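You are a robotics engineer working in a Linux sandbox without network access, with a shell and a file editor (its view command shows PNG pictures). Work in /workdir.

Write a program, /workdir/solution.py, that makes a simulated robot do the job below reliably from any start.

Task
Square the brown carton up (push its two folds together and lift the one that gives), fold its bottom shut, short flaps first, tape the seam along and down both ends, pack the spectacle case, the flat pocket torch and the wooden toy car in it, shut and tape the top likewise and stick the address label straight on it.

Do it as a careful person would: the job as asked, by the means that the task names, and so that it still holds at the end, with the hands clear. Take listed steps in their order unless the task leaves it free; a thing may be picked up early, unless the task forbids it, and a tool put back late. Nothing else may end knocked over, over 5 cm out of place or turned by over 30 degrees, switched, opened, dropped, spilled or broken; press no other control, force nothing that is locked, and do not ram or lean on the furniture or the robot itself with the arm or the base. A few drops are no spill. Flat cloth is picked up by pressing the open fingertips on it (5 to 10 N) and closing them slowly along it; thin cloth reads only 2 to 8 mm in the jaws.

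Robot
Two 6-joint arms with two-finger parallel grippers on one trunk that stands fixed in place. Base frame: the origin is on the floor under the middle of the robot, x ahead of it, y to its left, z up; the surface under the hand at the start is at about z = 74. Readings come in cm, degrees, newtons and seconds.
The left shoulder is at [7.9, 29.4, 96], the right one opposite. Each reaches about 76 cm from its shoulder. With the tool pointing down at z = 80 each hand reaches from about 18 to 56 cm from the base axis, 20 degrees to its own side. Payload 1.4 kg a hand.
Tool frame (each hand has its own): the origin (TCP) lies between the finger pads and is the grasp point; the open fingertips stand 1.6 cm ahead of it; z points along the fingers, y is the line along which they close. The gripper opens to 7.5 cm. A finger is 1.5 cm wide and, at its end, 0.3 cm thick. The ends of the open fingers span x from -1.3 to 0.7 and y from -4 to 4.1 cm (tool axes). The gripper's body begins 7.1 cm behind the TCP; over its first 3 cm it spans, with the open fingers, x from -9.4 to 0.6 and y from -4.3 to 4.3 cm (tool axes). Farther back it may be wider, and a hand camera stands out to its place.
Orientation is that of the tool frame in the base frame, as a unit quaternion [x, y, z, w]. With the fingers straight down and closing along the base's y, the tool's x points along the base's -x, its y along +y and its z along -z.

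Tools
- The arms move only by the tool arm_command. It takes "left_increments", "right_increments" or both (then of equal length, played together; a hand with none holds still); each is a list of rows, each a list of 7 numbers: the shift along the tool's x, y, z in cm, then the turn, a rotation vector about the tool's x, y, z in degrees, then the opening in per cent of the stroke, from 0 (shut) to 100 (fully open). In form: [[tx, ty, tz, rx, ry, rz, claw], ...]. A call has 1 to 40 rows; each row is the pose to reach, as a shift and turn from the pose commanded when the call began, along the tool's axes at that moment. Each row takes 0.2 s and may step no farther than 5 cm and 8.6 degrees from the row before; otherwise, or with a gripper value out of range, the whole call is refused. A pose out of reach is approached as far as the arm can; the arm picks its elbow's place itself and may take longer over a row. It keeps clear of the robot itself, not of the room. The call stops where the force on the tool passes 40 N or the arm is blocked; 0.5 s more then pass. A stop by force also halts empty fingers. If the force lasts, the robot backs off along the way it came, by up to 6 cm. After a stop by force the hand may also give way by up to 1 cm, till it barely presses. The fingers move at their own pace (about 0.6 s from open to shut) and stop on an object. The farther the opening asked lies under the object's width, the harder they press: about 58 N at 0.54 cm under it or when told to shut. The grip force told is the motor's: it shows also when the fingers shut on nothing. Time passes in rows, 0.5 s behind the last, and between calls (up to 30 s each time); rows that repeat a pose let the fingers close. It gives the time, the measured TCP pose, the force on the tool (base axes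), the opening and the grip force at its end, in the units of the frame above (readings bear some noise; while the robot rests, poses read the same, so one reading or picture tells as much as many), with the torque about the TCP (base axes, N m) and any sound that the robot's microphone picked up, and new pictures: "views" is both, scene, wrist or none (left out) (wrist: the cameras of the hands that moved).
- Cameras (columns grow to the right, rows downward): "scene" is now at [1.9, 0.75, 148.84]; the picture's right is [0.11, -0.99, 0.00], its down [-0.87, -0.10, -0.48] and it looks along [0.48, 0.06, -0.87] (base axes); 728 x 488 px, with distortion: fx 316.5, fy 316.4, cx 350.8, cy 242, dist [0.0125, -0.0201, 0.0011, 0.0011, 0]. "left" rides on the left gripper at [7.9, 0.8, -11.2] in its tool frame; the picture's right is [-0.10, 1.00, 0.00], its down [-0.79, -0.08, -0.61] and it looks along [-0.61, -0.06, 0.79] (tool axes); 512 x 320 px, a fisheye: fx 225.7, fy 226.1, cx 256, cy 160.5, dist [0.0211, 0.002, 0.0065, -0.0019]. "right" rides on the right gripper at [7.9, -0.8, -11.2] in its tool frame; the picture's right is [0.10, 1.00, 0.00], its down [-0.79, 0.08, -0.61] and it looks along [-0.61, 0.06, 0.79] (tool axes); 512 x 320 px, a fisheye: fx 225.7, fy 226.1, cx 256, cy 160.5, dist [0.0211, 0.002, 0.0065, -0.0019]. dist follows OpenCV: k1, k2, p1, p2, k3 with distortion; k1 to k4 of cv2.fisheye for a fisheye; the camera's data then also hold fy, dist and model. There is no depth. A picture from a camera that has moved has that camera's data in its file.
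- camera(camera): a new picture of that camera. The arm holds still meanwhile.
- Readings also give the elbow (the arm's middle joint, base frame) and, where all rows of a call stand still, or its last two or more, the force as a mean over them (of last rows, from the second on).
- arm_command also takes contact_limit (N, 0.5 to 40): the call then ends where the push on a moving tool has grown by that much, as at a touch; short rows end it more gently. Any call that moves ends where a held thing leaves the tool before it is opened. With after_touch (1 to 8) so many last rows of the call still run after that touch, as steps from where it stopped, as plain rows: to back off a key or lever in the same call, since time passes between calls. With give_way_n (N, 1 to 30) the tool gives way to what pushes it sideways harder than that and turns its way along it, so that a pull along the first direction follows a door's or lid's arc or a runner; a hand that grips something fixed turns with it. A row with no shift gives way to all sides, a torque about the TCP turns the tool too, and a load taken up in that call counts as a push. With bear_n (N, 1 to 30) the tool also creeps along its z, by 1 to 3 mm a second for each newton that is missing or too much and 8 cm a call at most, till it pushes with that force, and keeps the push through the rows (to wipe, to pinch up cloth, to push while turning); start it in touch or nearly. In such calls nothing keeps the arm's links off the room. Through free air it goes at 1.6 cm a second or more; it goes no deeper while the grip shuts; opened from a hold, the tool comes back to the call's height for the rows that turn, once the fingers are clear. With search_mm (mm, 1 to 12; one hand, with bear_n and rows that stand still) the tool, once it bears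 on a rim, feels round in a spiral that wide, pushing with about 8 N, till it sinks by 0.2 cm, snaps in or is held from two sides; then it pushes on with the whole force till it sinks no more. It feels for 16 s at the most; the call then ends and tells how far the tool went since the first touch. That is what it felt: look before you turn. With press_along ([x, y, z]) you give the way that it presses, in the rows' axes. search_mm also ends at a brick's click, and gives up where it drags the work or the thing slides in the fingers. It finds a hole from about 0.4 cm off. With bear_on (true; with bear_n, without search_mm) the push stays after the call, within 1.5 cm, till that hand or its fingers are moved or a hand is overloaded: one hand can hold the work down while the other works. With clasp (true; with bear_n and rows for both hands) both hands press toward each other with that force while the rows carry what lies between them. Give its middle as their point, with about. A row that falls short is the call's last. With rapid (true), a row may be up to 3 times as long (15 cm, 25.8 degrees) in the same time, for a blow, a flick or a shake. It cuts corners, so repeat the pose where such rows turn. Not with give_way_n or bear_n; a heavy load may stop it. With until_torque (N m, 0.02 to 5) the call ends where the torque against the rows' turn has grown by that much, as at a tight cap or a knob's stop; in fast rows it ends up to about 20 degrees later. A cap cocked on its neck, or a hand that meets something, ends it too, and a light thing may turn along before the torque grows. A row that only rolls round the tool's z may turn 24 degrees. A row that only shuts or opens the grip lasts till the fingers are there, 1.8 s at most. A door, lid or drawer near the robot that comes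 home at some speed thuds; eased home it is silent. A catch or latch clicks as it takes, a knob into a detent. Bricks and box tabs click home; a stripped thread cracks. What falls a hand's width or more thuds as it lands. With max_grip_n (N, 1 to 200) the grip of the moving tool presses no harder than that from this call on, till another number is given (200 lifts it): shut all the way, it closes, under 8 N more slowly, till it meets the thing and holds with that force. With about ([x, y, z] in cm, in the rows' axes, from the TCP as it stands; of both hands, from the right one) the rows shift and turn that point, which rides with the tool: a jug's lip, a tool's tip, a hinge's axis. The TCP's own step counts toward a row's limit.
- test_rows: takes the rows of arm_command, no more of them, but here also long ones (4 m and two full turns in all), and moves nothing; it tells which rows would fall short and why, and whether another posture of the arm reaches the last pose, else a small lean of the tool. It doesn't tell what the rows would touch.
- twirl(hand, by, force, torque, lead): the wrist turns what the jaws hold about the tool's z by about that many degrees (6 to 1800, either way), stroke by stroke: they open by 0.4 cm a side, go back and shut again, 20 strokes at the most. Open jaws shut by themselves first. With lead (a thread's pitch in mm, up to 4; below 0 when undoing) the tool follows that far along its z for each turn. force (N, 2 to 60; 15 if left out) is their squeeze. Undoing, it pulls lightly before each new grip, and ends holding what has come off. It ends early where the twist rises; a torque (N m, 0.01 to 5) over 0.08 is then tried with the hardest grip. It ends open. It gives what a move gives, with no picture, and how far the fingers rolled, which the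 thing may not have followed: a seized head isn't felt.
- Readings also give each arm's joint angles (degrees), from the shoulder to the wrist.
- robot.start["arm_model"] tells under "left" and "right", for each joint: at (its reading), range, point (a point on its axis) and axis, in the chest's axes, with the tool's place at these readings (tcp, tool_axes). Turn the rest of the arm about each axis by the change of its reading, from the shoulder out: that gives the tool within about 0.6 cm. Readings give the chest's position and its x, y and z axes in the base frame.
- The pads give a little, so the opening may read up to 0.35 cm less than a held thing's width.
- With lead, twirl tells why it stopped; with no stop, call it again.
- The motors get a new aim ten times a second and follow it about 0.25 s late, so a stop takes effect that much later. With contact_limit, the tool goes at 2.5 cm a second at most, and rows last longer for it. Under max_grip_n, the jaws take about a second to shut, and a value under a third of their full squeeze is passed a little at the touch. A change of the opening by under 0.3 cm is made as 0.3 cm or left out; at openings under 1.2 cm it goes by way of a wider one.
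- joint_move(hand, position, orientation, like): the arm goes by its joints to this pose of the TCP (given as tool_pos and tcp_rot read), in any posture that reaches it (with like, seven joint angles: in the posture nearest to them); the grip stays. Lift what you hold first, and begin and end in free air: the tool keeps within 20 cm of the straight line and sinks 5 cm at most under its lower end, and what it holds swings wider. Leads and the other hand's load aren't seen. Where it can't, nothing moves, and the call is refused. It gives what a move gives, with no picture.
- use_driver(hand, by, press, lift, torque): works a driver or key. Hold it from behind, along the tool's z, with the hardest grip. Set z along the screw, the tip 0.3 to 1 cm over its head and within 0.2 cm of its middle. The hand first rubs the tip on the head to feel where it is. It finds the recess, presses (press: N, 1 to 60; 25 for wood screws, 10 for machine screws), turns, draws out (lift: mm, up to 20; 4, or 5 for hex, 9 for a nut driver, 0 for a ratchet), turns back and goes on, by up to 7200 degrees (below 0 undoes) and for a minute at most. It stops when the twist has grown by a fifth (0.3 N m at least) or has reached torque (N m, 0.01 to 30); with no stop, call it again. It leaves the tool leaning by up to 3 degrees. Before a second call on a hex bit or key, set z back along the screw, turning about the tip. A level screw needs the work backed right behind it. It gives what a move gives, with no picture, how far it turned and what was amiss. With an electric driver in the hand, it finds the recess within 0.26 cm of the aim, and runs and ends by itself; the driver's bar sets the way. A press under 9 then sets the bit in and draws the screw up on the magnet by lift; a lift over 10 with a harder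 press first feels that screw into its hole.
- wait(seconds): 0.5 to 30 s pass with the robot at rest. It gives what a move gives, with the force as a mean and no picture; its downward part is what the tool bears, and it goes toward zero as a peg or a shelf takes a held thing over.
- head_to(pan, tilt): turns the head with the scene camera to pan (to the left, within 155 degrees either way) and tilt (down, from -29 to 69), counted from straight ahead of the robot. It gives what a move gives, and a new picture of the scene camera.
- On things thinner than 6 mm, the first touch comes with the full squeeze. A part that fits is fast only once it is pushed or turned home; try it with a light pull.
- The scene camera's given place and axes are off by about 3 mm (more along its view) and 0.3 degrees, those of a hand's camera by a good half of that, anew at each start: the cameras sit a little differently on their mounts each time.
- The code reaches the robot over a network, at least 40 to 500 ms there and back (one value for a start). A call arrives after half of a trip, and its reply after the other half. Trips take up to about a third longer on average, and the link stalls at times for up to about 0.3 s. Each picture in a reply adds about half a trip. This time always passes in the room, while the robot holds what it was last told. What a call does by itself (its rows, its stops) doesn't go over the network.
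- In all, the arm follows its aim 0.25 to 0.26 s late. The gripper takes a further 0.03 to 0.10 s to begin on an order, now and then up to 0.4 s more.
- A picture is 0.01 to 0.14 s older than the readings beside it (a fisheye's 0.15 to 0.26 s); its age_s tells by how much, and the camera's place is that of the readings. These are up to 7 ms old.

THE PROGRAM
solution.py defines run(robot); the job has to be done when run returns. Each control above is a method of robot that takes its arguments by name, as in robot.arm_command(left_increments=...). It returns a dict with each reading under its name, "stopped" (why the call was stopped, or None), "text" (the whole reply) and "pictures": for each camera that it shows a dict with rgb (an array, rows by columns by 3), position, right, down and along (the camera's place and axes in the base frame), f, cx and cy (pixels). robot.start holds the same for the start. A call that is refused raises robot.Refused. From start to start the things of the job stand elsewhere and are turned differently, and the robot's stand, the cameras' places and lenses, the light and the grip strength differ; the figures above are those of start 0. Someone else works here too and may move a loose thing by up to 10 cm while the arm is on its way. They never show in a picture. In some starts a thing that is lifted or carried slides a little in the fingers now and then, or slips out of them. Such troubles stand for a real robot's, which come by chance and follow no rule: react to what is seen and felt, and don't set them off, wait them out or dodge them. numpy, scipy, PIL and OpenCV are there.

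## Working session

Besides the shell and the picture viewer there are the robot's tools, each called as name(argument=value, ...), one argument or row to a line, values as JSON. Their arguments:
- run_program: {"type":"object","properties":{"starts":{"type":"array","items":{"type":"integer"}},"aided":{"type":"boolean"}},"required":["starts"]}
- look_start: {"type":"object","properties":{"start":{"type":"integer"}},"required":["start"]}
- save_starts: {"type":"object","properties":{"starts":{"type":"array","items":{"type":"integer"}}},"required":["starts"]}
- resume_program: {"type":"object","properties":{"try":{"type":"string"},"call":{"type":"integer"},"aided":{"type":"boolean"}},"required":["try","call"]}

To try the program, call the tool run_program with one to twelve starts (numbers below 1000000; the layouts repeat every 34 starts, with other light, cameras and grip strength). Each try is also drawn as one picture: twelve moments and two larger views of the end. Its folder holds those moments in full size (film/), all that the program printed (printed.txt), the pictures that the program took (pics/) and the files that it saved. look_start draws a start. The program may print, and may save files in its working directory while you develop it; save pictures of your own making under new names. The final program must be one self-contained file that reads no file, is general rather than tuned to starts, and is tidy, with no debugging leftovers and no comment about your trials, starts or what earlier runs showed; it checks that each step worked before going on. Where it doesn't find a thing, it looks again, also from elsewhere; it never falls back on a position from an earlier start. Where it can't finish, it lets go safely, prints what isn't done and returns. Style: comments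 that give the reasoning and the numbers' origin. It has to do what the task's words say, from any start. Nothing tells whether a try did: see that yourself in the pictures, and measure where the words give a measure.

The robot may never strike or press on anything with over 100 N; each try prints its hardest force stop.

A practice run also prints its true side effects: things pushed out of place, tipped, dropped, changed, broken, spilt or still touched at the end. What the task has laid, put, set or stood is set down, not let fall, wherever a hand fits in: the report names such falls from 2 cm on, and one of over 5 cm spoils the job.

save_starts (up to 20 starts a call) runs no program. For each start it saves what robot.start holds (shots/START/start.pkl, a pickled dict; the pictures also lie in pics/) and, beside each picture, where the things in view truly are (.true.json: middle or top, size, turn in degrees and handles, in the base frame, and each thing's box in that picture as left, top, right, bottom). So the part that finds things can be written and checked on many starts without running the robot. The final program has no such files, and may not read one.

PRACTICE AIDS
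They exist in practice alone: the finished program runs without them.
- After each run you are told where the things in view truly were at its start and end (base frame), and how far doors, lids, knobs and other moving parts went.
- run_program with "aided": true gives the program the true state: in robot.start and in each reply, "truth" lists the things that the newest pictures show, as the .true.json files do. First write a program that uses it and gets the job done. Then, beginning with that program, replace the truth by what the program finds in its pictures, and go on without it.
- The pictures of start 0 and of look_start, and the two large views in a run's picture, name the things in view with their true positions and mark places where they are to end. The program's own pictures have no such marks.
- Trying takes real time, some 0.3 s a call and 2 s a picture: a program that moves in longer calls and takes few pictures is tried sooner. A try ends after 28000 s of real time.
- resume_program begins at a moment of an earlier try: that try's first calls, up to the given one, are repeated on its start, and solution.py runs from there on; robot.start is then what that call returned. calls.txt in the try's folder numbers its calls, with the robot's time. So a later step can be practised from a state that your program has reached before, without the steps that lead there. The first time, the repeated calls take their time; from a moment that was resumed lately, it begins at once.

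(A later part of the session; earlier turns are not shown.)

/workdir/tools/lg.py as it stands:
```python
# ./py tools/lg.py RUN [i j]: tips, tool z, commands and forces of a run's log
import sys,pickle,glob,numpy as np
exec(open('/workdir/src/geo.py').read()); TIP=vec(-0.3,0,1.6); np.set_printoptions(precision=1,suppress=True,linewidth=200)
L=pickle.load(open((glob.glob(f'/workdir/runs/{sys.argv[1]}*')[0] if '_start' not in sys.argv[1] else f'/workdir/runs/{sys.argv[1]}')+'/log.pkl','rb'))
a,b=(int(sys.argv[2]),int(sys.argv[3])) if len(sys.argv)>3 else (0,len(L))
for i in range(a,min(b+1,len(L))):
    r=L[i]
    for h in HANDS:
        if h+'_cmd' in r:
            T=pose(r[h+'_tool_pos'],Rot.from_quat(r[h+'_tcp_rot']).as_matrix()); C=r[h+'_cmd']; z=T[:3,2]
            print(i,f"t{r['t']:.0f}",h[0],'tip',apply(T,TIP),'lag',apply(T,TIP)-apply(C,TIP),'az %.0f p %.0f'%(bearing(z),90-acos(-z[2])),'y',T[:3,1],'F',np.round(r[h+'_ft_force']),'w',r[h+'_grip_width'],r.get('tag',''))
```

```bash
cd /workdir && cat src/arms.py src/steps1.py
```

```text
# ---------------------------------------------------------------- moving
class Failed(Exception):
    """A step did not work and the job cannot go on."""


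class Stopped(Failed):
    """A move ended early: the hand met something, or lost what it held."""


class Missed(Failed):
    """A thing was not where the hand went for it."""


def differ(A, B, shift, turn):
    """Whether two poses are more than so many centimetres or degrees apart."""
    return max(np.divide(gap(A, B), (shift, turn))) > 1


def other(hand):
    return HANDS[hand == "left"]


def tip_at(p, R):
    """The tool pose that has the finger ends at p."""
    return pose(p - R @ TIP, R)


def pointing(p, pitch, azimuth, roll=0):
    """Finger ends at p, pointing down by pitch. With no roll the jaws are level and the camera is below."""
    z = heading(azimuth) * cos(pitch) - Z * sin(pitch)
    return tip_at(p, frame(z, y=heading(azimuth + 90)) @ rot(Z, roll))


def drawn_back(T, by):
    return T @ pose([0, 0, -by])


def steps(A, B, step, turn):
    d, a = gap(A, B)
    return max(1, int(np.ceil(max(d / step, a / turn) - 1e-6)))


Plan = namedtuple("Plan", "score choice way")


def strictly(free):
    """A lack of room counts fourfold where the robot itself would stop short."""
    return min(free, 4 * free)


def feasible(plan, what, least=-1.0):
    """The balls round the hand are generous, so a plan may cut into them a little."""
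    if plan.score < least:
        raise Failed("found no way to " + what)
    return plan


class Arms:
    """Turns poses in the base frame into rows, and keeps track of what was commanded."""

    def __init__(self, robot):
        self.robot, self.heard = robot, []
        self.note(robot.start)
        self.aim = {h: self.at(h) for h in HANDS}
        self.opening = {h: self.width(h) for h in HANDS}
        self.load = {h: np.zeros((0, 4)) for h in HANDS}  # balls round a held thing, in the tool frame
        self.blocks, self.walls = {}, []  # what stands in the room, by name, and the carton's own walls and flaps
        self.missed = []  # poses in which the jaws have just failed to get hold
        self.random = np.random.default_rng(0)

    def note(self, reply):
        if "left_tool_pos" in reply:
            self.now = reply
        self.heard += reply.get("text", "").partition("heard:")[2].split("\n")[0].replace(",", " ").split()
        return reply

    def call(self, name, **args):
        return self.note(getattr(self.robot, name)(**args))

    def at(self, hand):
        return pose(self.now[hand + "_tool_pos"], Rot.from_quat(self.now[hand + "_tcp_rot"]).as_matrix())

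    def tip(self, hand):
        return apply(self.at(hand), TIP)

    def width(self, hand):
        return self.now[hand + "_grip_width"]

    def force(self, hand):
        return vec(*self.now[hand + "_ft_force"])

    def play(self, paths, **options):
        """One row for each pose."""
        count = max(map(len, paths.values()))
        paths = {h: p + p[-1:] * (count - len(p)) for h, p in paths.items()}
        for i in range(0, count, 40):
            for h, path in paths.items():
                moves = [inv(self.aim[h]) @ T for T in path[i:i + 40]]
                claw = float(np.clip(self.opening[h] / 0.075, 0, 100))
                options[h + "_increments"] = [[*M[:3, 3].tolist(), *rotvec(M[:3, :3]).tolist(), claw] for M in moves]
            reply = self.call("arm_command", **options)
            for h, path in paths.items():
                short = reply["stopped"] or h + " hand out of reach" in reply["text"]
                self.aim[h] = self.at(h) if short else path[i:i + 40][-1]
            if "left the tool" in str(reply["stopped"]) and all(self.opening[h] > 2 for h in paths):
                # Jaws that are not shut have only brushed something.
                row = i + int(re.search(r"row (\d+)", reply["stopped"])[1]) - 1
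                return self.glide(**{h: path[row:] for h, path in paths.items()})
            if reply["stopped"]:
                raise Stopped("a move was stopped: %s" % reply["stopped"])

    def glide(self, left=(), right=(), step=2.5, turn=7, hold=0, **options):
        """Straight moves through the given poses, both hands in step."""
        ways = {h: list(w) for h, w in zip(HANDS, (left, right)) if len(w)}
        paths, last = {h: [] for h in ways}, dict(self.aim)
        for i in range(max(map(len, ways.values()))):
            goals = {h: w[min(i, len(w) - 1)] for h, w in ways.items()}
            n = max(steps(last[h], T, step, turn) for h, T in goals.items())
            for h, T in goals.items():
                paths[h] += [blend(last[h], T, (k + 1) / n) for k in range(n)]
            last = goals
        self.play({h: p + p[-1:] * hold for h, p in paths.items()}, **options)

    def move(self, hand, *way, **options):
        self.glide(**{hand: way}, **options)

    def jaws(self, hand, opening, **options):
        self.opening[hand] = opening
        self.play({hand: [self.aim[hand]] * 3}, **options)

    def ahead(self, hand, T):
        """The command that brings the hand to T if it lags as it does now."""
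        return T @ inv(self.at(hand)) @ self.aim[hand]

    def settle(self, goals, within=0.25, axes=(1, 1, 1), turn=False):
        """Makes up for the soft joints' lag till the readings are at the goals. Gives the lag by hand."""
        if turn:
            self.glide(**{h: [self.ahead(h, T)] for h, T in goals.items()})
        for _ in range(2):
            errors = {h: (T[:3, 3] - self.at(h)[:3, 3]) * axes for h, T in goals.items()}
            if max(np.linalg.norm(e) for e in errors.values()) < within:
                break
            self.glide(**{h: [shifted(self.aim[h], np.clip(e, -1.5, 1.5))] for h, e in errors.items()})
        return {h: self.aim[h][:3, 3] - T[:3, 3] for h, T in goals.items()}

    def feel(self, hands, way, force=5.0, step=0.3, farthest=3.0):
        """Edges the hands on till each meets something. Gives where their finger ends then read.

        The hands must have come that way already, so that the joints' friction is in the first reading. Steps are
        short since an upright hand is as stiff as 30 N a centimetre.
        """
        before = {h: self.force(h) @ way for h in hands}
        going = list(hands)
        for _ in range(int(farthest / step)):
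            self.glide(**{h: [shifted(self.aim[h], step * way)] for h in going})
            going = [h for h in going if before[h] - self.force(h) @ way < force]
            if not going:
                break
        return {h: self.tip(h) for h in hands}

    def press(self, hand, T, force):
        """Pushes with the finger ends at T, and puts the push right by its reading. Along the fingers the hand is so stiff
        that an error of a few millimetres would drive them into the card."""
        goal, free, push = self.ahead(hand, T), self.force(hand), 0.6 * force
        for _ in range(3):
            self.move(hand, loaded(hand, goal, (push, apply(T, TIP))), step=1, hold=2)
            if (self.tip(hand) - apply(T, TIP)) @ unit(force) > 1.5:
                raise Stopped("there is nothing to press on")
            push = push + 0.8 * (force + self.force(hand) - free)

    def body(self, hand):
        """Balls round an arm where it is now."""
        return self.shape(hand, solve(hand, self.at(hand))[0])

    def shape(self, hand, q, opening=None):
        """Balls round an arm and what it holds."""
        b = balls(hand, q, self.opening[hand] if opening is None else opening)
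        load = self.load[hand]
        if len(load):
            b = np.vstack([np.column_stack([apply(chain(hand, q)[0], load[:, :3]), load[:, 3]]), b])
        return b

    def shapes(self, hand, way, opening=None):
        return [self.shape(hand, solve(hand, T)[0], w) for T, w in zip(way, np.broadcast_to(opening, len(way)))]

    def clearances(self, hand, q, mate):
        """The room between an arm and each thing that it could run into."""
        b = self.shape(hand, q)
        return vec(*[room(b, blocks) for blocks in (*self.blocks.values(), self.walls)],
                   (b[:, 2] - b[:, 3]).min() - TABLE, own_room(hand, b), between(b, mate))

    def route(self, hand, goal, keep=3.0):
        """Joint angles along a free way to a pose: straight if possible, else by two random trees."""
        mate = self.body(other(hand))
        ends = [np.clip(solve(hand, T)[0], Q_LO + 0.5, Q_HI - 0.5) for T in (self.aim[hand], goal)]
        tight = [self.clearances(hand, q, mate) for q in ends]
        places = [chain(hand, q)[0][:3, 3] for q in ends]

        def free(q):
            # Less room has to do close to an end that has less itself.
            p = chain(hand, q)[0][:3, 3]
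            need = np.minimum(*[c - 0.9 / keep + 0.15 * np.linalg.norm(p - e) for c, e in zip(tight, places)])
            return all(self.clearances(hand, q, mate) > np.minimum(keep, need))

        def joined(a, b):
            n = int(np.abs((b - a) * vec(1, 1, 0.8, 0.5, 0.5, 0.4)).max() / 2) + 1
            return all(free(a + (b - a) * k / n) for k in sorted(range(1, n + 1), key=lambda k: -(k & -k)))

        if joined(*ends):
            return ends
        trees = [[(q, None)] for q in ends]
        for tree, T in zip(trees, (self.aim[hand], goal)):
            # From a tight spot, the way out is mostly upward or backward.
            for q, margin in (solve(hand, shifted(drawn_back(T, back), up * Z)) for back in (0, 6) for up in (5, 14)):
                if margin > 0 and joined(tree[0][0], q):
                    tree.append((q, tree[0]))
        lo = np.maximum(np.minimum(*ends) - 50, vec(-100, -60, -70, -80, -75, -112))
        hi = np.minimum(np.maximum(*ends) + 50, vec(100, 80, 80, 84, 75, 112))
        for k in range(1200):
            mine, theirs = trees[k % 2], trees[1 - k % 2]
            target = theirs[k // 2][0] if k < 2 * len(theirs) and k < 10 else self.random.uniform(lo, hi)
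            near = min(mine, key=lambda node: np.linalg.norm(node[0] - target))
            q = near[0] + (target - near[0]) * min(1, 35 / np.linalg.norm(target - near[0]))
            if not joined(near[0], q):
                continue
            mine.append((q, near))
            meet = min(theirs, key=lambda node: np.linalg.norm(node[0] - q))
            if joined(q, meet[0]):
                halves = [[], []]
                for half, node in zip(halves, (mine[-1], meet) if k % 2 == 0 else (meet, mine[-1])):
                    while node:
                        half.append(node[0])
                        node = node[1]
                way = halves[0][::-1] + halves[1]
                for _ in range(40):
                    i, j = sorted(self.random.choice(len(way) - 1, 2))
                    a, b = (way[n] + (way[n + 1] - way[n]) * self.random.uniform() for n in (i, j))
                    if i < j and joined(a, b):
                        way[i + 1:j + 1] = [a, b]
                return way
        if keep > 1:
            return self.route(hand, goal, keep / 2)
        raise Failed("found no free way for the %s arm" % hand)

    def travel(self, hand, goal, step=4.0, turn=8.0):
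        """A move through free air, round whatever is known to stand there."""
        for _ in range(3):
            self.play({hand: self.rows_to(hand, goal, step, turn)})
            # No friction or load drags a hand this far: the robot has cut a move short, and its aim is not the one noted here.
            if not differ(self.at(hand), goal, *((4.5, 13) if len(self.load[hand]) else (1.1, 5))):
                return
            self.aim[hand] = self.at(hand)
        raise Failed("the %s arm does not get through" % hand)

    def rows_to(self, hand, goal, step, turn):
        way = self.route(hand, goal)
        fine = [chain(hand, a + (b - a) * t)[0] for a, b in zip(way, way[1:])
                for t in np.linspace(0, 1, int(np.abs(b - a).max() * 1.5) + 2)[1:]][:-1] + [goal]
        path, last = [], self.aim[hand]
        for T, after in zip(fine, fine[1:] + [None]):
            if after is None or steps(last, after, step, turn) > 1:
                n = steps(last, T, step, turn)
                path += [blend(last, T, (k + 1) / n) for k in range(n)]
                last = T
        return path

    def rate(self, hand, way, opening=None, skip=(), work=None, mates=None, floor=-99.0):
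        """The least room along a way, in cm; 5 degrees to a joint's limit count as 1 cm.

        For each pose, opening may give the jaws' width, work the blocks that the finger ends work on,
        and mates the other arm's balls.
        """
        blocks = [k for name, ks in self.blocks.items() if name not in skip for k in ks]
        solved, held = [], len(self.load[hand])
        worst = 99.0 if all(differ(T, bad, 1.5, 10) for T in way for bad in self.missed) else -0.5
        for T in way:
            q, margin = solve(hand, T)
            worst = min(worst, strictly(margin / 5))
            if worst <= floor:
                return worst
            solved.append(q)
        for i, (q, width) in enumerate(zip(solved, np.broadcast_to(opening, len(way)))):
            b = self.shape(hand, q, width)
            # The finger ends are meant to touch; what lies behind them may come close, if it must.
            rest = np.delete(b[held:], FINGER_ENDS, 0)
            near = min(room(rest, work[i] if work else ()), (rest[:, 2] - rest[:, 3]).min() - TABLE)
            worst = min(worst, room(b, blocks), strictly(own_room(hand, b)), 2.5 * near)
            if mates:
                worst = min(worst, strictly(between(b, mates[i])))
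            if worst <= floor:
                break
        return worst

    def choose(self, hand, make, choices, cost=None, enough=3.0, **rating):
        """Of the ways that make() gives for the choices (if any), the one with the most room, less its cost."""
        best = Plan(-99.0, None, None)
        priced = [(cost(*choice) if cost else 0, choice) for choice in itertools.product(*choices)]
        for price, choice in sorted(priced, key=lambda entry: entry[0]):
            way = make(*choice) if enough - price > best.score else None
            if way:
                score = min(enough, self.rate(hand, way, floor=best.score + price, **rating)) - price
                if score > best.score:
                    best = Plan(score, choice, way)
        return best

    def choose_both(self, make, choices, **options):
        """Ways that the two hands can go at the same time; choices and ways are given by hand."""
        alone = {h: self.choose(h, partial(make, h), choices, **options) for h in HANDS}
        best = Plan(-99.0, None, None)
        if min(plan.score for plan in alone.values()) <= best.score:
            return best
        for first in HANDS:
            score, choice, way = alone[first]
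            second = other(first)
            mates = self.shapes(first, way, options.get("opening"))
            mate = self.choose(second, partial(make, second), choices, mates=mates, **options)
            if min(score, mate.score) > best.score:
                best = Plan(min(score, mate.score), {first: choice, second: mate.choice}, {first: way, second: mate.way})
            if best.score >= min(plan.score for plan in alone.values()):
                break
        return best


# ---------------------------------------------------------------- keeping track
# Both arms turned out to the sides, and head poses (pan, tilt). From the first, the whole table shows.
PARKED = {hand: chain(hand, vec(yaw, -5, 5, 80, 0, 0))[0] for hand, yaw in zip(HANDS, (82, -82))}
HEAD_POSES = [(-12, 58), (20, 55), (-40, 55), (-12, 40)]
OPEN = 7.5
LOOSE = [*GOODS, "tape gun"]


class Job(Arms):
    """The arms, and what is known about the things on the table."""

    def __init__(self, robot):
        super().__init__(robot)
        self.places, self.colours, self.head = {}, {}, None
        self.outline = self.carton = self.bench = self.gun_home = self.gun_spot = None
        self.reserved = np.zeros((0, 4))  # balls round what the coming moves will sweep over

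    def put(self, name, T):
        self.places[name], self.blocks[name] = T, KINDS[name].blocks(T)
        if name == "carton":
            self.walls = []

    def remove(self, name):
        self.places.pop(name, None)
        self.blocks.pop(name, None)

    def put_carton(self, carton):
        self.remove("carton")
        self.carton, self.blocks["carton"], self.walls = carton, carton.hull(), carton.blocks()

    def reserve(self, spheres=np.zeros((0, 4))):
        self.reserved = spheres[spheres[:, 2] - spheres[:, 3] < TABLE + 8]

    def others(self, *names):
        return [block for name, blocks in self.blocks.items() if name not in names for block in blocks]

    def inside_edge(self, points):
        """How far the points all are within the table's edge."""
        return min(cv2.pointPolygonTest(self.outline, (float(p[0]), float(p[1])), True) for p in points)

    def park(self, *hands):
        for hand in hands:
            if differ(self.aim[hand], self.at(hand), 2, 8):
                # The hand still bears on something.
                self.move(hand, shifted(self.at(hand), 5 * Z))
            if gap(self.aim[hand], PARKED[hand])[0] > 1:
                self.travel(hand, PARKED[hand])

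    def look(self, camera="scene", head=HEAD_POSES[0]):
        if camera == "scene" and head != self.head:
            reply, self.head = self.call("head_to", pan=head[0], tilt=head[1]), head
        else:
            reply = self.call("camera", camera=camera)
        pic = reply["pictures"][camera]
        colour = table_colour(pic["rgb"])
        if colour is not None:
            self.colours[camera] = colour
        if not self.colours:
            raise Failed("cannot see the table")
        colour = self.colours.get(camera, next(iter(self.colours.values())))
        return Sight(pic, colour, self.at(camera)[:3, 3] if camera in HANDS else None)

    def find(self, name, sight):
        """Looks for a thing where no other one is known to be. Tells whether it showed."""
        known = self.places.get(name)
        if sight.fisheye:
            allowed = sight.draw([prism(known, circle(0, 0, 32), 0, 0)]) > 0
        else:
            allowed = grown(sight.draw([prism(pose(TABLE * Z), self.outline[:, 0], 0, 0)]), 3)
        solids = [solid for n, T in self.places.items() if n != name for solid in KINDS[n].solids(T)]
        if solids:
            allowed &= ~grown(sight.draw(solids), 3)
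        T = KINDS[name].find(sight, allowed)
        if T is not None:
            # The goods are the same from either end: keep the end that was meant.
            turn = 180 if name in GOODS and known is not None and T[:3, 0] @ known[:3, 0] < 0 else 0
            self.put(name, T @ pose(0 * Z, rot(Z, turn)))
        return T is not None

    def review(self, sight):
        """Finds again the things that have been moved, so that the table shows where they lay. True if none has."""
        outlines = {name: sight.draw(KINDS[name].solids(T)) > 0 for name, T in self.places.items() if name in LOOSE}
        moved = [name for name, outline in outlines.items() if (outline & sight.mask("table")).sum() > 0.4 * outline.sum()]
        for name in moved:
            self.find(name, sight)
        return not moved

    def search(self, *names):
        """Looks for things with the head, from pose to pose and with the free arms out of the way."""
        self.park(*[hand for hand in HANDS if not len(self.load[hand])])
        for head in HEAD_POSES:
            sight = self.look(head=head)
            if self.outline is None:
                self.outline = sight.table()
            names = [name for name in names if not self.find(name, sight)]
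            if not names:
                return
        raise Failed("cannot find the " + ", ".join(names))

    def see_carton(self, guess, shear=0, around=1.5):
        """Fits the carton's place on the table, and its shear within so many degrees. None if it doesn't fit."""
        def model(x, y, yaw, more=0):
            return guess.but(shear=guess.shear + more).moved(vec(x, y, 0), yaw).resting()

        for head in HEAD_POSES[:3]:
            sight = self.look(head=head)
            self.review(sight)
            hidden = sight.behind(np.vstack([self.body(hand) for hand in HANDS]), 0.7) & ~sight.mask("table")
            score = np.where(sight.mask("card", "tape"), 1.0, np.where(hidden | sight.mask("red", "blue", "lime"), 0.0, -1.0))
            shifts = np.linspace(-around, around, 2 * int(around / 2.5) + 1)
            shears = [(more,) for more in np.linspace(-shear, shear, 5)] if shear else [()]
            starts = [(x, y, 0, *more) for x in shifts for y in shifts for more in shears]
            found, share, against = sight.fit(score, lambda *p: model(*p).panels(), starts, (2, 2, 8, 10)[:len(starts[0])])
            drawn = sight.draw(model(*found).panels())
            known = [solid for name, T in self.places.items() for solid in KINDS[name].solids(T)]
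            beside = sight.mask("card") & grown(drawn, 20) & ~grown(drawn | sight.draw(known), 2)
            if TRACE > 1: print("      fit %.2f %.2f %.3f" % (share, against, beside.sum() / drawn.sum()))
            if share > 0.4 and against < 0.08 and beside.sum() < 0.06 * drawn.sum():
                self.put_carton(model(*found))
                return self.carton
        return self.see_carton(guess, shear, 10) if around < 10 else None


def footing(job, place, overhang):
    """How well the carton stands there: away from the feeder and the leaflet, and not farther over the table's edge."""
    body = Block(place @ pose(10 * Z), (LENGTH + 0.7, WIDTH + 0.7, 20))
    free = room(body.balls(), job.blocks["label"] + job.blocks["leaflet"])
    return min(free, 6) + 2 * min(job.inside_edge(corners(body)) + overhang, 0)


def choose_bench(job):
    """Where the carton is to stand for folding and packing.

    By the joints' ranges, both hands can pinch its flaps if its seam heads -57 degrees through (46, -23). Nearer to the
    robot, the seam has to be farther right and more across, or the left hand would meet the robot's stand.
    """
    def place(nearer, aside, turn):
        return lying(46 - nearer, -23 - 0.4 * nearer + aside, -57 - 0.7 * nearer + turn)

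    def worth(nearer, aside, turn):
        return footing(job, place(nearer, aside, turn), -1) - 0.25 * abs(nearer) - 0.3 * abs(aside) - 0.2 * abs(turn)

    return place(*max(itertools.product(range(-3, 9), (-4, -2, 0, 2, 4), (-5, 0, 5)), key=lambda choice: worth(*choice)))


def taping_place(job):
    """Around (42.5, -19.5) and with a heading of -48 degrees, the gun reaches both ends and the arms pass each other."""
    return max((lying(42.5 + x, -19.5 + y, -48) for x in (-2, 0, 1.5, 3) for y in (-3, 0, 2)),
               key=lambda T: footing(job, T, 2) - 0.5 * math.dist(T[:2, 3], (42.5, -19.5)))


def bench_room(job):
    """The part of the table that the carton takes up at the bench, with room for shearing it and for the tape gun."""
    return Block(job.bench @ pose(-1.5 * X), (41, 23, 40))
```

```bash
cd /workdir && cat src/dbg.py && cat src/e40.py && cat tools/tt.py && cat tools/handover.py
```

```text
import pickle, json, time, os, sys, itertools, traceback
np.set_printoptions(precision=1, suppress=True, linewidth=170)
VERBOSE=False; DRY=False; TRUTH={}; LOG=[]; KEEP={}; RESUME=None; JOB=[]
def snapshot(s): return pickle.dumps(({k:v for k,v in vars(s).items() if k not in('robot','now')},KEEP)) if False else pickle.dumps((plain({k:v for k,v in vars(s).items() if k not in('robot','now','random')}),plain(KEEP)))
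def plain(v):
    if isinstance(v,Block): return ('#B',v.T,v.half*2)
    if isinstance(v,Carton): return ('#C',v.T,v.shear,v.upper,v.lower)
    if isinstance(v,dict): return {k:plain(x) for k,x in v.items()}
    if isinstance(v,list): return [plain(x) for x in v]
    return v
def unplain(v):
    if isinstance(v,tuple) and v and isinstance(v[0],str) and v[0] in('#B','#C'): return (Block if v[0]=='#B' else Carton)(*v[1:])
    if isinstance(v,dict): return {k:unplain(x) for k,x in v.items()}
    if isinstance(v,list): return [unplain(x) for x in v]
    return v
_note=Arms.note
def note(s,r):
    if r.get('truth') and (r.get('pictures') or {}).get('scene') is not None:
        for k in [k for k,v in TRUTH.items() if 'now' in v]: del TRUTH[k]
    for t in r.get('truth') or []: TRUTH[t['name'].replace('brown carton ','')]=t
    LOG.append({k:v for k,v in r.items() if k!='pictures'})
    if 'heard:' in r.get('text',''):
        heard=r['text'].split('heard:')[1].split('\n')[0].strip()
        if heard.replace('rip','').strip(', ') not in('','nothing'): print('   heard',len(LOG)-1,heard[:60])
    return _note(s,r)
Arms.note=note
def mark(tag):
    s=JOB[0]; LOG[-1]['job']=snapshot(s); LOG[-1]['known']=dict(TRUTH); LOG[-1]['tag']=tag
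    print(f"== {tag} #{len(LOG)-1} t{s.now['t']:.0f} cpu{time.process_time():.0f}")
_play=Arms.play
def play(s,paths,**k):
    for h,p in paths.items():
        m=min(solve(h,T)[1] for T in p)
        if m<-1: print('  !! margin',len(LOG),h,round(m,1),solve(h,min(p,key=lambda T:solve(h,T)[1]))[0].round(),[f.name for f in traceback.extract_stack() if f.name not in('play','glide','move','jaws','follow','travel','settle')][-1])
    try: _play(s,paths,**k)
    finally:
        r=s.now; LOG[-1]['job']=snapshot(s)
        notes=[l for l in r['text'].split('\n') if l and not any(l.startswith(w) for w in('t:','left_','right_','chest','head pan','left joints allow','right joints allow','stops so far','heard'))]
        for h,p in paths.items():
            M=s.at(h); LOG[-1][h+'_cmd']=p[-1]
            if VERBOSE or r['stopped'] or notes: print(f"#{len(LOG)-1} t{r['t']:.0f} {h[0]}",M[:3,3].round(1),'e',(M[:3,3]-p[-1][:3,3]).round(1),round(gap(M,p[-1])[1]),'F',s.force(h).round(),'w',s.width(h),(r['stopped'] or '')[:90],' | '.join(notes)[:140])
Arms.play=play
_init=Job.__init__
def init(s,robot):
    _init(s,robot); JOB[:]=[s]
    if RESUME:
        import base64,zlib
        R=pickle.loads(zlib.decompress(base64.b64decode(RESUME))); TRUTH.update(R['truth'])
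        j,k=pickle.loads(R['job']); vars(s).update(unplain(j)); KEEP.update(unplain(k))
    LOG[-1].update(job=snapshot(s),known=dict(TRUTH))
Job.__init__=init
WHY={}
def why(s,hand,way,opening=None,skip=(),work=None,mates=None,**k):
    out=[]; held=len(s.load[hand])
    for i,(T,w) in enumerate(zip(way,np.broadcast_to(opening,len(way)))):
        q,m=solve(hand,T); j=np.minimum(q-Q_LO,Q_HI-q); out.append((m/5,i,'q%d=%d'%(j.argmin(),q[j.argmin()]) if j.min()<=m+1e-6 else 'reach'))
        b=s.shape(hand,q,w); rest=np.delete(b[held:],FINGER_ENDS,0); ids=np.delete(np.arange(len(b)-held),FINGER_ENDS)
        for n,ks in s.blocks.items():
            if n not in skip: out.append((room(b,ks),i,n))
        out.append((own_room(hand,b),i,'own')); out.append((2.5*((rest[:,2]-rest[:,3]).min()-TABLE),i,'table'))
        for n,blk in enumerate(work[i] if work else()):
            d=blk.distance(rest[:,:3])-rest[:,3]; out.append((2.5*d.min(),i,'work%d/ball%d'%(n,ids[d.argmin()])))
        if mates: out.append((between(b,mates[i]),i,'mate'))
    return '%s %s@%d=%.1f'%(hand[0],*min(out)[:0:-1],min(out)[0])
_choose=Arms.choose
def choose(s,hand,make,choices,cost=None,enough=3.0,**k):
    p=_choose(s,hand,make,choices,cost,enough,**k)
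    if p.way: WHY[id(p.way)]=(p.way,why(s,hand,p.way,**k))
    return p
Arms.choose=choose
_feasible=feasible
def feasible(plan,what,least=-1.0):
    ways=plan.way.values() if isinstance(plan.way,dict) else [plan.way]
    if isinstance(plan.way,np.ndarray): return (print('  plan',round(float(plan.score),1),what,'()',plan.choice[0],plan.way[:2,3]) if VERBOSE or DRY or plan.score<0 or KEEP.get('plans') else 0) or _feasible(plan,what,least)
    if VERBOSE or DRY or plan.score<0 or KEEP.get('plans'): print('  plan',round(float(plan.score),1),what,tuple(plan.choice.values()) if isinstance(plan.choice,dict) else plan.choice,*[WHY.get(id(w),'--')[1] for w in ways])
    return _feasible(plan,what,least)
def state(tag=''):
    t=TRUTH; c=t.get('brown carton',{})
    g=lambda k:round(t[k]['now']) if k in t else '-'
    if c: print('   TRUTH',tag,c.get('centre'),c.get('yaw'),c.get('tilt'),'walls',*[g(k+' wall') for k in('left','back','right')],'bot',*[g(k+' bottom flap') for k in('left','right','front','back')],'top',*[g(k+' top flap') for k in('left','right','front','back')])
def see(job,tag=''):
    if not DRY: job.look(); state(tag)
_see=Job.see_carton
def see_carton(s,guess,*a,**k):
    K=_see(s,guess,*a,**k); c=TRUTH.get('brown carton')
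    if K is None: print('   carton not seen')
    elif c:
        e=min([K.side(i)[0]+.17*K.side(i)[2]-c['centre'] for i in(1,3)],key=np.linalg.norm); w=[TRUTH[n]['now'] for n in('left wall','right wall') if n in TRUTH]
        print('   seen',K.middle,round(bearing(K.seam)),round(K.shear),'moved',(K.middle-guess.middle)[:2],'err',e,round(wrap(bearing(K.seam)-c['yaw'],180)),'true shear',w[:1],'tilt',c['tilt'])
    return K
Job.see_carton=see_carton
def traced(f,n):
    def g(job,*a,**k):
        r=f(job,*a,**k)
        if KEEP.get('plans'): see(job)
        mark('moved '+a[0] if n.startswith('move_') else n+' '+a[0] if n=='pack_good' else n); return r
    return g
for _n in 'slide_to bend_short_flap iron_short_flap spread_near_flap hold_short_flaps finish_long_flap draw_tape move_good move_gun slide_carton square_up stand_up set_square shut_end tape_seam lay_over turn_over pack_good lay_label stick_label press_long_flaps'.split():
    if _n in globals(): globals()[_n]=traced(globals()[_n],_n)
TRACE=False
def true_roller(job,seam):
    if DRY or TRACE<2: return ''
    job.look(); g=TRUTH.get('blue tape gun'); G=job.at('right')@inv(TAPING_GRIP); d=vec(*g['centre'])-apply(G,[-14.15,5,0]); return vec(d@seam.way,d@cross(seam.way,Z),d[2])
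def true_label(job):
    l,c=TRUTH.get('address label'),TRUTH.get('brown carton')
    return l and c and 'true yaw %.0f'%wrap(l['yaw']-c['yaw'],90)+' tilt %d z'%l['tilt']+str(l.get('foot_top_z'))
def dry_patch():
    def roller(s,job):
        p=(job.aim['right']@inv(TAPING_GRIP))[:3,3]-s.top; a,z=p@s.way,p[2]
        n=sys._getframe(2).f_lineno; f=sys._getframe(1).f_locals['stages'][-1]; a,z=f[0],f[1]
        return (END,-1) if a>END-.5 and z>0 else (a+2*(a<-10),1.2) if z>1.1 else (END*np.sign(a),z)
    Arms.press=lambda s,h,T,f:s.move(h,T); Seam.centre=lambda *a:0; Squeeze.slack=lambda s:-1.2; Seam.roller=roller; _d=draw_tape; Sight0=type('S',(),dict(mask=lambda s,*a:np.zeros((2,2),bool),draw=lambda s,*a:np.ones((2,2)))); _l=Job.look; Job.look=lambda s,*a,**k:(_l(s,*a,**k),Sight0())[1]
    Job.review=lambda s,sight:True; globals().update(flap_left_up=lambda job:0,see_label=lambda job,place:place); globals().update(shows_inside=lambda job,name:True,tape_shows=lambda job:True,draw_tape=lambda job:_d(job) or True)
def finish():
    pickle.dump(LOG,open('log.pkl','wb')); print(' '*2600)
def run(robot):
    job=Job(robot)
    try: main(job)
    except Exception as e:
        print('FAILED',repr(e),[f'{f.name}:{f.lineno}' for f in traceback.extract_tb(e.__traceback__)[2:] if f.name not in('g','repeated','feasible','play','glide','move')]); KEEP['failed']=repr(e)
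    if not DRY: job.call('head_to',pan=150,tilt=-20); finish()
def probe(job,tag=''):
    see(job,tag)
    for h in HANDS: print('      ',h[0],'tip',job.tip(h),'lag',job.tip(h)-apply(job.aim[h],TIP),'F',job.force(h).round())

_follow=Squeeze.follow
def follow(s,stages,**k):
    if not KEEP.get('probe') or DRY or len(stages)<3 or stages[0][0]>stages[-1][0]: return _follow(s,stages,**k)
    for st in stages:
        _follow(s,[st],**k); j=s.job; j.look(); c=TRUTH['brown carton']; w=[TRUTH[n]['now'] for n in('left wall','right wall') if n in TRUTH]
        print('     cmd',st[0],round(st[1]),'true',w[:1],'tilt',c['tilt'],'z',c['centre'][2],'slack %.1f'%s.slack(),*[(j.tip(h)[2]-s.unloaded(h)[2]).round(1) for h in HANDS],*[j.force(h)[1:].round() for h in HANDS])
Squeeze.follow=follow
def main(job):
    global TRACE; TRACE=1; KEEP['label']=1
    job.search(*KINDS); job.bench=choose_bench(job); mark('survey')
    square_up(job); job.park('right'); stand_up(job); set_square(job); ready_gun(job)
    shut_end(job); tape_seam(job); turn_over(job)
    pack(job)
    shut_end(job); tape_seam(job); stick_label(job); return_gun(job); mark('done')
import sys,pickle
L=pickle.load(open(f'/workdir/runs/{sys.argv[1]}/log.pkl','rb'))
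for i in range(int(sys.argv[2]),min(len(L),int(sys.argv[3])+1)):
    t={x['name'].replace('brown carton ',''):x for x in L[i].get('truth') or []}
    c=t.get('brown carton'); g=lambda k:round(t[k]['now']) if k in t else '-'
    if c: print(i,'LR-'[0 if 'left_cmd' in L[i] else 1 if 'right_cmd' in L[i] else 2],c.get('centre'),c.get('yaw'),c.get('tilt'),'walls',*[g(k+' wall') for k in('left',)],'bot',*[g(k+' bottom flap') for k in('left','right','front','back')],'top',*[g(k+' top flap') for k in('left','right','front','back')],L[i].get('tag',''))
import sys,pickle,glob,os,numpy as np
for d in sorted(glob.glob('/workdir/runs/%s*'%sys.argv[1])):
    L=pickle.load(open(d+'/log.pkl','rb'))
    def tr(i):
        t={x['name'].replace('brown carton ',''):x for x in L[i].get('truth') or []}; return t
    for i,l in enumerate(L):
        if l.get('tag')=='finish_long_flap':
            j=max(k for k in range(i-1) if 'left_cmd' not in L[k] and 'right_cmd' not in L[k] and 'left_cmd' in L[k-1] and 'right_cmd' in L[k+1])
            e=[k for k in range(j,i) if 'left_cmd' in L[k]]
            t=tr(j); end='top' if 'left top flap' in t and t['left top flap']['now']>40 else 'bottom'
            g=lambda k:'/'.join(str(round(tr(k)[f'{n} {end} flap']['now'])) if f'{n} {end} flap' in tr(k) else '-' for n in('front','back'))
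            c0,c1=t['brown carton'],tr(i)['brown carton']; f=L[j-1]
            print(os.path.basename(d).ljust(12),i,end[:3],'fold',g(j),'tilt',c0['tilt'],'lag %.1f F %d'%(f['left_tool_pos'][2]-f['left_cmd'][2,3],f['left_ft_force'][2]),'felt',g(e[0]-1),'eased',g(e[0]),'out',g(e[1]),'pressed',g(e[1]+1),'rest',g(i),'moved',np.round(np.subtract(c1['centre'],c0['centre'])[:2],1),c1['yaw']-c0['yaw'])
```

```bash
cd /workdir && grep -n "finish_long_flap\|hold_short\|pinch_long" runs/078_start{22,7,8,6,0,17}/printed.txt | cut -c1-220 | head -60
```

```text
runs/078_start22/printed.txt:32:== hold_short_flaps #144 t406 cpu31
runs/078_start22/printed.txt:35:== finish_long_flap #159 t451 cpu32
runs/078_start22/printed.txt:47:== finish_long_flap #195 t552 cpu38
runs/078_start7/printed.txt:36:== hold_short_flaps #269 t607 cpu35
runs/078_start7/printed.txt:39:== finish_long_flap #284 t651 cpu36
runs/078_start8/printed.txt:37:== hold_short_flaps #177 t415 cpu16
runs/078_start8/printed.txt:40:== finish_long_flap #192 t457 cpu17
runs/078_start8/printed.txt:45:FAILED Failed('found no way to take a long flap') ['shut_end:2085', 'pinch_long_flap:1933']
runs/078_start6/printed.txt:35:== hold_short_flaps #145 t376 cpu40
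runs/078_start6/printed.txt:38:FAILED Failed('lost sight of the carton') ['shut_end:2082', 'finish_long_flap:1991', 'see_again:1643']
runs/078_start0/printed.txt:34:== hold_short_flaps #221 t436 cpu31
runs/078_start0/printed.txt:37:== finish_long_flap #239 t476 cpu32
runs/078_start0/printed.txt:43:== finish_long_flap #262 t521 cpu35
runs/078_start17/printed.txt:32:== hold_short_flaps #164 t375 cpu19
runs/078_start17/printed.txt:35:== finish_long_flap #184 t420 cpu20
runs/078_start17/printed.txt:41:== finish_long_flap #208 t469 cpu23
runs/078_start17/printed.txt:96:== hold_short_flaps #439 t1021 cpu48
runs/078_start17/printed.txt:99:== finish_long_flap #461 t1069 cpu49
runs/078_start17/printed.txt:106:== finish_long_flap #486 t1117 cpu50
```

```bash
cd /workdir && for a in "22 140 160" "7 265 285" "8 173 193" "6 141 155" "17 160 185"; do set -- $a; echo "-- $1"; ./py tools/tt.py 078_start$1 $2 $3; done; ./py tools/lg.py 078_start22 144 156; ./py tools/lg.py 078_start17 164 180
```

```text
-- 22
140 R [36.0, -27.7, 87.2] -58.0 90 walls 87 bot 47 75 -18 -3 top -1 - - 1 spread_near_flap
141 - [36.0, -27.8, 87.2] -58.0 90 walls 87 bot 47 75 -18 -3 top -1 - - 1 
142 L [36.0, -27.7, 87.2] -59.0 90 walls 87 bot 47 75 -18 -3 top -1 - - 1 
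143 R [36.0, -27.7, 87.2] -59.0 90 walls 87 bot 47 75 -18 -3 top -1 - - 1 
144 R [36.0, -27.9, 87.1] -59.0 90 walls 88 bot 90 96 -21 -3 top - 1 1 1 hold_short_flaps
145 L [35.8, -28.0, 87.1] -59.0 90 walls 88 bot 92 99 -20 27 top -1 1 2 - 
146 R [35.8, -28.1, 87.1] -59.0 90 walls 88 bot 81 87 -18 27 top -1 - 2 0 
147 L [35.0, -28.3, 87.5] -61.0 88 walls 88 bot 87 89 -18 67 top -1 - 2 0 
148 L [34.8, -28.3, 87.6] -61.0 89 walls 88 bot 87 89 -18 68 top -1 - 3 0 
149 - [34.8, -28.3, 87.6] -61.0 89 walls 88 bot 87 89 -18 68 top -1 - 3 0 
150 R [34.8, -28.3, 87.6] -61.0 89 walls 88 bot 88 89 -18 68 top -1 - 4 0 
151 R [34.8, -28.3, 87.6] -61.0 89 walls 88 bot 88 89 -18 68 top -1 1 - 0 
152 R [34.9, -28.3, 87.6] -61.0 90 walls 88 bot 88 89 -18 68 top -1 1 - 0 
153 L [34.6, -28.2, 87.1] -62.0 90 walls 88 bot 87 89 -18 62 top -1 1 - 0 
154 L [31.9, -28.4, 87.1] -65.0 90 walls 88 bot 84 89 -18 44 top -1 1 - 0 
155 R [29.3, -28.8, 87.2] -70.0 90 walls 88 bot 83 88 -18 37 top -1 1 - 0 
156 - [29.3, -28.8, 87.3] -70.0 90 walls 88 bot 83 88 -18 36 top -1 1 - 0 
157 R [28.8, -28.8, 87.1] -70.0 90 walls 88 bot 83 88 -18 36 top -1 1 - 0 
158 R [28.8, -28.8, 87.1] -70.0 90 walls 88 bot 83 88 -18 36 top -1 - 1 0 
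159 - [28.8, -28.8, 87.1] -70.0 90 walls 88 bot 83 88 -18 36 top -1 - 1 0 finish_long_flap
160 L [28.8, -28.8, 87.1] -70.0 90 walls 88 bot 83 88 -18 36 top -1 - 1 0 
-- 7
265 R [39.2, -27.1, 87.2] -57.0 90 walls 88 bot 49 74 -18 0 top -1 - -1 1 spread_near_flap
266 - [39.2, -27.1, 87.2] -57.0 90 walls 88 bot 49 74 -18 0 top -1 - -1 1 
267 L [39.3, -27.2, 87.1] -57.0 90 walls 88 bot 49 74 -18 0 top -1 - -1 1 
268 R [39.3, -27.2, 87.1] -57.0 90 walls 88 bot 49 74 -18 0 top -1 - -1 1 
269 R [39.2, -27.3, 87.1] -57.0 90 walls 88 bot 91 95 -21 0 top - 1 0 1 hold_short_flaps
270 L [38.9, -27.5, 87.1] -57.0 89 walls 88 bot 94 99 -19 30 top -1 1 2 - 
271 R [38.8, -27.5, 87.2] -57.0 89 walls 88 bot 81 88 -18 30 top -1 - 2 0 
272 L [38.2, -28.2, 87.7] -59.0 87 walls 88 bot 88 89 -18 69 top -1 - 2 0 
273 L [37.9, -28.3, 87.7] -60.0 87 walls 88 bot 88 89 -18 69 top -1 - 3 0 
274 - [37.9, -28.3, 87.7] -60.0 87 walls 88 bot 88 89 -18 69 top -1 1 4 0 
275 R [37.9, -28.3, 87.8] -60.0 87 walls 88 bot 88 89 -18 69 top -1 1 4 0 
276 R [37.9, -28.3, 87.8] -60.0 87 walls 88 bot 88 89 -18 70 top -1 1 4 0 
277 R [37.9, -28.3, 87.7] -60.0 88 walls 88 bot 88 89 -18 70 top -1 1 5 0 
278 L [37.5, -28.6, 87.3] -60.0 90 walls 88 bot 87 89 -18 60 top -1 1 2 0 
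279 L [33.9, -25.7, 87.4] -64.0 89 walls 88 bot 86 89 -18 54 top 2 1 1 0 
280 R [31.4, -24.8, 87.1] -71.0 90 walls 88 bot 85 89 -18 48 top 1 1 2 0 
281 - [31.4, -24.8, 87.1] -71.0 90 walls 88 bot 85 89 -18 47 top 1 1 1 0 
282 R [31.4, -24.8, 87.1] -71.0 90 walls 88 bot 85 89 -18 47 top 1 1 1 0 
283 R [31.4, -24.8, 87.1] -71.0 90 walls 88 bot 85 89 -18 46 top 1 1 1 0 
284 - [31.4, -24.8, 87.1] -71.0 90 walls 88 bot 85 89 -18 46 top 1 - 1 0 finish_long_flap
285 L [33.3, -28.4, 90.1] -45.0 91 walls 86 bot 53 74 -18 -37 top 1 - 1 -6 
-- 8
173 R [40.4, -27.2, 87.1] -56.0 90 walls 88 bot 48 73 -16 -2 top -1 - -2 0 spread_near_flap
174 - [40.4, -27.2, 87.1] -56.0 90 walls 88 bot 48 73 -16 -2 top -1 - -2 0 
175 L [40.4, -27.1, 87.2] -56.0 90 walls 88 bot 47 73 -16 -2 top -1 - -2 0 
176 R [40.4, -27.1, 87.2] -56.0 90 walls 88 bot 47 73 -16 -2 top -1 - -2 0 
177 R [40.5, -27.6, 87.2] -56.0 90 walls 89 bot 110 113 -16 -2 top - 1 0 -1 hold_short_flaps
178 L [40.1, -27.7, 87.2] -56.0 90 walls 89 bot 111 116 -16 30 top - 1 2 -2 
179 R [39.9, -27.8, 87.2] -56.0 90 walls 89 bot 84 86 -16 30 top -1 - 4 -2 
180 L [37.3, -28.4, 88.2] -62.0 88 walls 88 bot 92 89 -16 66 top -1 - 7 -1 
181 L [37.8, -28.5, 88.4] -62.0 90 walls 88 bot 92 89 -16 68 top -1 - 7 -1 
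182 - [37.8, -28.5, 88.4] -62.0 90 walls 88 bot 92 89 -16 68 top -1 - 7 -1 
183 R [37.9, -28.5, 88.4] -62.0 90 walls 88 bot 92 89 -16 69 top -1 1 - -1 
184 R [38.0, -28.6, 88.3] -62.0 90 walls 88 bot 93 89 -16 69 top -1 1 - -1 
185 R [38.0, -28.6, 88.3] -62.0 90 walls 88 bot 93 89 -16 69 top -1 1 - -1 
186 L [38.8, -29.4, 87.6] -60.0 90 walls 92 bot 89 87 -16 64 top -1 1 - 0 
187 L [37.1, -27.8, 87.1] -59.0 90 walls 92 bot 89 87 -16 63 top -1 1 - 0 
188 R [37.1, -27.7, 87.1] -59.0 90 walls 92 bot 90 89 -16 82 top -1 1 - 0 
189 - [37.2, -27.7, 87.1] -59.0 90 walls 92 bot 90 89 -16 82 top -1 1 - 0 
190 R [37.2, -27.7, 87.1] -59.0 90 walls 92 bot 89 87 -16 62 top -1 1 - 0 
191 R [37.2, -27.7, 87.2] -59.0 90 walls 92 bot 89 87 -16 62 top -1 - 1 0 
192 - [37.2, -27.7, 87.2] -59.0 90 walls 92 bot 89 87 -16 62 top -1 - 1 0 slide_to
193 L [35.9, -29.5, 87.1] -48.0 90 walls 91 bot 88 86 -16 47 top -1 - 2 -1 
-- 6
141 R [38.5, -26.4, 87.2] -57.0 87 walls 87 bot 47 69 -18 -2 top 0 - - 1 spread_near_flap
142 - [38.5, -26.4, 87.2] -57.0 87 walls 87 bot 47 69 -18 -2 top 0 - - 1 
143 L [38.4, -26.7, 87.2] -56.0 88 walls 87 bot 47 69 -18 -1 top 0 - - 1 
144 R [38.4, -26.8, 87.2] -56.0 88 walls 87 bot 47 69 -18 -1 top 0 - - 1 
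145 R [38.3, -26.8, 87.2] -57.0 88 walls 88 bot 88 85 -18 -1 top 0 0 2 - hold_short_flaps
146 L [37.9, -27.4, 87.1] -57.0 87 walls 88 bot 89 87 -18 30 top 0 0 6 - 
147 R [37.9, -27.4, 87.1] -57.0 87 walls 88 bot 82 87 -18 30 top 0 - 6 1 
148 L [37.3, -28.2, 88.0] -58.0 84 walls 88 bot 87 89 -18 68 top 0 - 5 1 
149 L [37.3, -28.2, 88.0] -59.0 85 walls 88 bot 88 89 -18 68 top 0 - 5 1 
150 - [37.3, -28.2, 88.0] -59.0 85 walls 88 bot 88 89 -18 68 top 0 0 5 1 
151 - [37.3, -28.2, 88.0] -59.0 85 walls 88 bot 88 89 -18 68 top 0 0 5 1 
152 - [37.3, -28.2, 88.0] -59.0 85 walls 88 bot 88 89 -18 68 top 0 0 5 1 
153 - [37.3, -28.2, 88.0] -59.0 85 walls 88 bot 88 89 -18 68 top 0 0 6 1 
154 - [37.3, -28.2, 88.0] -59.0 85 walls 88 bot 88 89 -18 68 top 0 0 6 1 
155 - [37.4, -28.2, 88.0] -59.0 85 walls 88 bot 88 89 -18 68 top 0 0 6 1 
-- 17
160 R [39.5, -27.4, 87.1] -56.0 90 walls 88 bot 48 77 -18 1 top -1 - -2 1 spread_near_flap
161 - [39.5, -27.4, 87.1] -56.0 90 walls 88 bot 48 77 -18 1 top -1 - -2 1 
162 L [39.2, -27.5, 87.1] -57.0 90 walls 88 bot 48 77 -18 1 top -1 - -1 1 
163 R [39.3, -27.5, 87.1] -57.0 90 walls 88 bot 48 77 -18 1 top -1 - -1 1 
164 R [39.2, -27.5, 87.1] -57.0 90 walls 88 bot 93 102 -18 1 top - 1 -1 1 hold_short_flaps
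165 L [39.1, -27.6, 87.1] -58.0 89 walls 88 bot 95 104 -18 30 top - 1 0 1 
166 R [39.0, -27.6, 87.2] -58.0 89 walls 88 bot 81 88 -18 30 top -1 - 0 1 
167 L [38.8, -27.7, 87.1] -58.0 87 walls 88 bot 88 89 -18 73 top -1 - -1 1 
168 L [38.9, -27.6, 87.1] -57.0 88 walls 88 bot 88 89 -18 76 top -1 - 0 1 
169 - [38.9, -27.6, 87.1] -57.0 88 walls 88 bot 88 89 -18 76 top -1 - 0 1 
170 R [38.9, -27.6, 87.1] -57.0 88 walls 88 bot 88 89 -18 76 top -1 - 0 1 
171 R [38.9, -27.6, 87.1] -57.0 88 walls 88 bot 88 89 -18 76 top -1 1 - 1 
172 R [38.9, -27.6, 87.1] -57.0 88 walls 88 bot 88 89 -18 76 top -1 1 - 1 
173 R [38.9, -27.6, 87.1] -57.0 88 walls 88 bot 88 89 -18 76 top -1 1 - 1 
174 R [38.9, -27.6, 87.1] -57.0 88 walls 88 bot 88 89 -18 76 top -1 1 - 1 
175 R [39.0, -27.6, 87.2] -57.0 89 walls 88 bot 88 89 -18 77 top -1 1 - 1 
176 R [39.0, -27.6, 87.2] -57.0 89 walls 88 bot 88 89 -18 77 top -1 1 - 1 
177 R [39.0, -27.6, 87.2] -56.0 90 walls 88 bot 88 89 -18 77 top -1 1 - 1 
178 L [39.0, -27.7, 87.1] -56.0 90 walls 88 bot 88 89 -18 76 top -1 1 - 1 
179 L [39.0, -27.6, 87.1] -57.0 90 walls 88 bot 89 90 -18 79 top -1 1 - 1 
180 R [39.0, -27.5, 87.1] -57.0 90 walls 88 bot 90 90 -18 90 top -1 1 - 2 
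181 - [39.1, -27.5, 87.1] -57.0 90 walls 88 bot 90 90 -18 90 top -1 1 - 2 
182 R [38.5, -27.8, 87.1] -57.0 90 walls 88 bot 85 89 -18 51 top -1 1 - 1 
183 R [38.5, -27.8, 87.1] -57.0 90 walls 88 bot 85 89 -18 51 top -1 - 1 1 
184 - [38.5, -27.8, 87.1] -57.0 90 walls 88 bot 85 89 -18 51 top -1 - 1 1 slide_to
185 L [38.5, -27.8, 87.1] -57.0 90 walls 88 bot 85 89 -18 51 top -1 - 1 1 
144 t406 r tip [ 43.6 -30.3  91.9] lag [ 0.6 -0.3  1.1] az -52 p 54 y [-0.8 -0.6  0. ] F [2. 1. 9.] w 0.0 hold_short_flaps
145 t409 l tip [ 43.9 -15.5  97.9] lag [ 0.2 -0.   0.9] az -60 p -1 y [0.7 0.4 0.5] F [1. 0. 3.] w 0.27 
146 t412 r tip [ 42.6 -28.6 102.9] lag [-0.  -0.1 -0.1] az -51 p 54 y [-0.8 -0.6  0. ] F [ 0. -0. -1.] w 0.0 
147 t416 l tip [ 41.5 -17.   96.3] lag [-0.  -0.2  2.6] az -60 p -5 y [0.2 0.2 0.9] F [-0.  4. 10.] w 0.27 
148 t418 l tip [ 41.6 -17.   95.9] lag [ 0.  -0.6  4.8] az -60 p -4 y [0.2 0.2 1. ] F [-2.  4. 16.] w 0.3 
150 t424 r tip [ 46.8 -27.8  99.2] lag [-0.1 -0.1  0.1] az -30 p 65 y [ 0.5  0.9 -0. ] F [-2. -0. -1.] w 0.0 
151 t426 r tip [ 46.8 -27.7  96.3] lag [-0.2 -0.1 -0. ] az -31 p 65 y [ 0.5  0.9 -0. ] F [ 0.  0. -0.] w 0.0 
152 t427 r tip [ 46.9 -27.7  96.2] lag [-0.  -0.1  0.2] az -30 p 65 y [0.5 0.9 0. ] F [2. 1. 4.] w 0.0 
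153 t430 l tip [ 41.9 -16.7  96.5] lag [0.2 0.  2.3] az -59 p -4 y [0.2 0.2 0.9] F [1. 2. 3.] w 1.6 
153 t430 r tip [ 47.2 -27.6  96. ] lag [ 0.3 -0.   0.3] az -29 p 64 y [0.5 0.9 0. ] F [1. 0. 4.] w 0.0 
154 t432 l tip [ 38.9 -12.   94.4] lag [ 0.1 -0.   0.1] az -59 p 12 y [ 0.4 -0.   0.9] F [-0. -1. -2.] w 1.63 
155 t434 r tip [ 47.1 -27.4  92.6] lag [1.5 0.1 1.2] az -27 p 64 y [0.5 0.9 0. ] F [ 0.  0. 16.] w 0.0 
164 t375 r tip [ 46.7 -28.9  91.6] lag [ 0.5 -0.2  0.8] az -51 p 55 y [-0.7 -0.7  0. ] F [ 0. -0.  5.] w 0.0 hold_short_flaps
165 t378 l tip [ 46.6 -14.5  97.5] lag [-0.2 -0.1  0.2] az -58 p -0 y [0.7 0.5 0.5] F [0. 0. 2.] w 0.26 
166 t380 r tip [ 45.9 -27.3 102.8] lag [ 0.   0.  -0.2] az -49 p 54 y [-0.8 -0.7  0. ] F [-0. -0. -0.] w 0.0 
167 t384 l tip [ 44.3 -16.   94.7] lag [-0.1 -0.1  0.7] az -58 p -0 y [0.2 0.1 1. ] F [-1.  1.  1.] w 0.26 
168 t385 l tip [ 44.4 -15.9  94.3] lag [-0.2 -0.1  1.1] az -57 p -0 y [0.2 0.1 1. ] F [-1.  0.  2.] w 0.26 
170 t391 r tip [ 50.4 -25.4  99.2] lag [ 0.1 -0.1  0. ] az -30 p 65 y [ 0.5  0.9 -0. ] F [-3.  0. -2.] w 0.0 
171 t393 r tip [ 50.1 -25.2  96.3] lag [-0.2 -0.1 -0.1] az -31 p 65 y [ 0.5  0.9 -0. ] F [2. 0. 1.] w 0.0 
172 t394 r tip [ 50.1 -25.2  95.9] lag [-0.2 -0.  -0.1] az -31 p 65 y [ 0.5  0.9 -0. ] F [4. 1. 2.] w 0.0 
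173 t394 r tip [ 50.1 -25.2  95.5] lag [-0.2 -0.1 -0.2] az -31 p 65 y [ 0.5  0.9 -0. ] F [2. 1. 1.] w 0.0 
174 t395 r tip [ 50.1 -25.2  95.2] lag [-0.2 -0.  -0.1] az -30 p 65 y [ 0.5  0.9 -0. ] F [2. 1. 2.] w 0.0 
175 t396 r tip [ 50.2 -25.1  94.9] lag [-0.1  0.1 -0.1] az -30 p 65 y [0.5 0.9 0. ] F [-1.  0.  1.] w 0.0 
176 t397 r tip [ 50.2 -25.1  94.8] lag [-0.   0.1  0.2] az -29 p 65 y [0.5 0.9 0. ] F [2. 1. 4.] w 0.0 
177 t398 r tip [ 50.3 -25.1  94.6] lag [0.  0.1 0.3] az -29 p 65 y [0.5 0.9 0. ] F [2. 1. 7.] w 0.0 
178 t400 l tip [ 44.7 -15.6  94.4] lag [ 0.1  0.2 -0.1] az -57 p 1 y [0.3 0.2 0.9] F [ 3. -3. -2.] w 1.57 
178 t400 r tip [ 50.3 -25.1  94.6] lag [0.1 0.1 0.6] az -28 p 64 y [0.5 0.9 0. ] F [ 1.  1. 11.] w 0.0 
179 t402 l tip [ 41.6 -11.2  94.5] lag [-0.  -0.1 -0. ] az -57 p 12 y [0.4 0.  0.9] F [ 0. -2. -2.] w 1.57 
180 t403 r tip [ 50.1 -25.1  92.9] lag [1.1 0.1 1.5] az -28 p 65 y [0.5 0.9 0. ] F [-2.  1. 22.] w 0.0 
```

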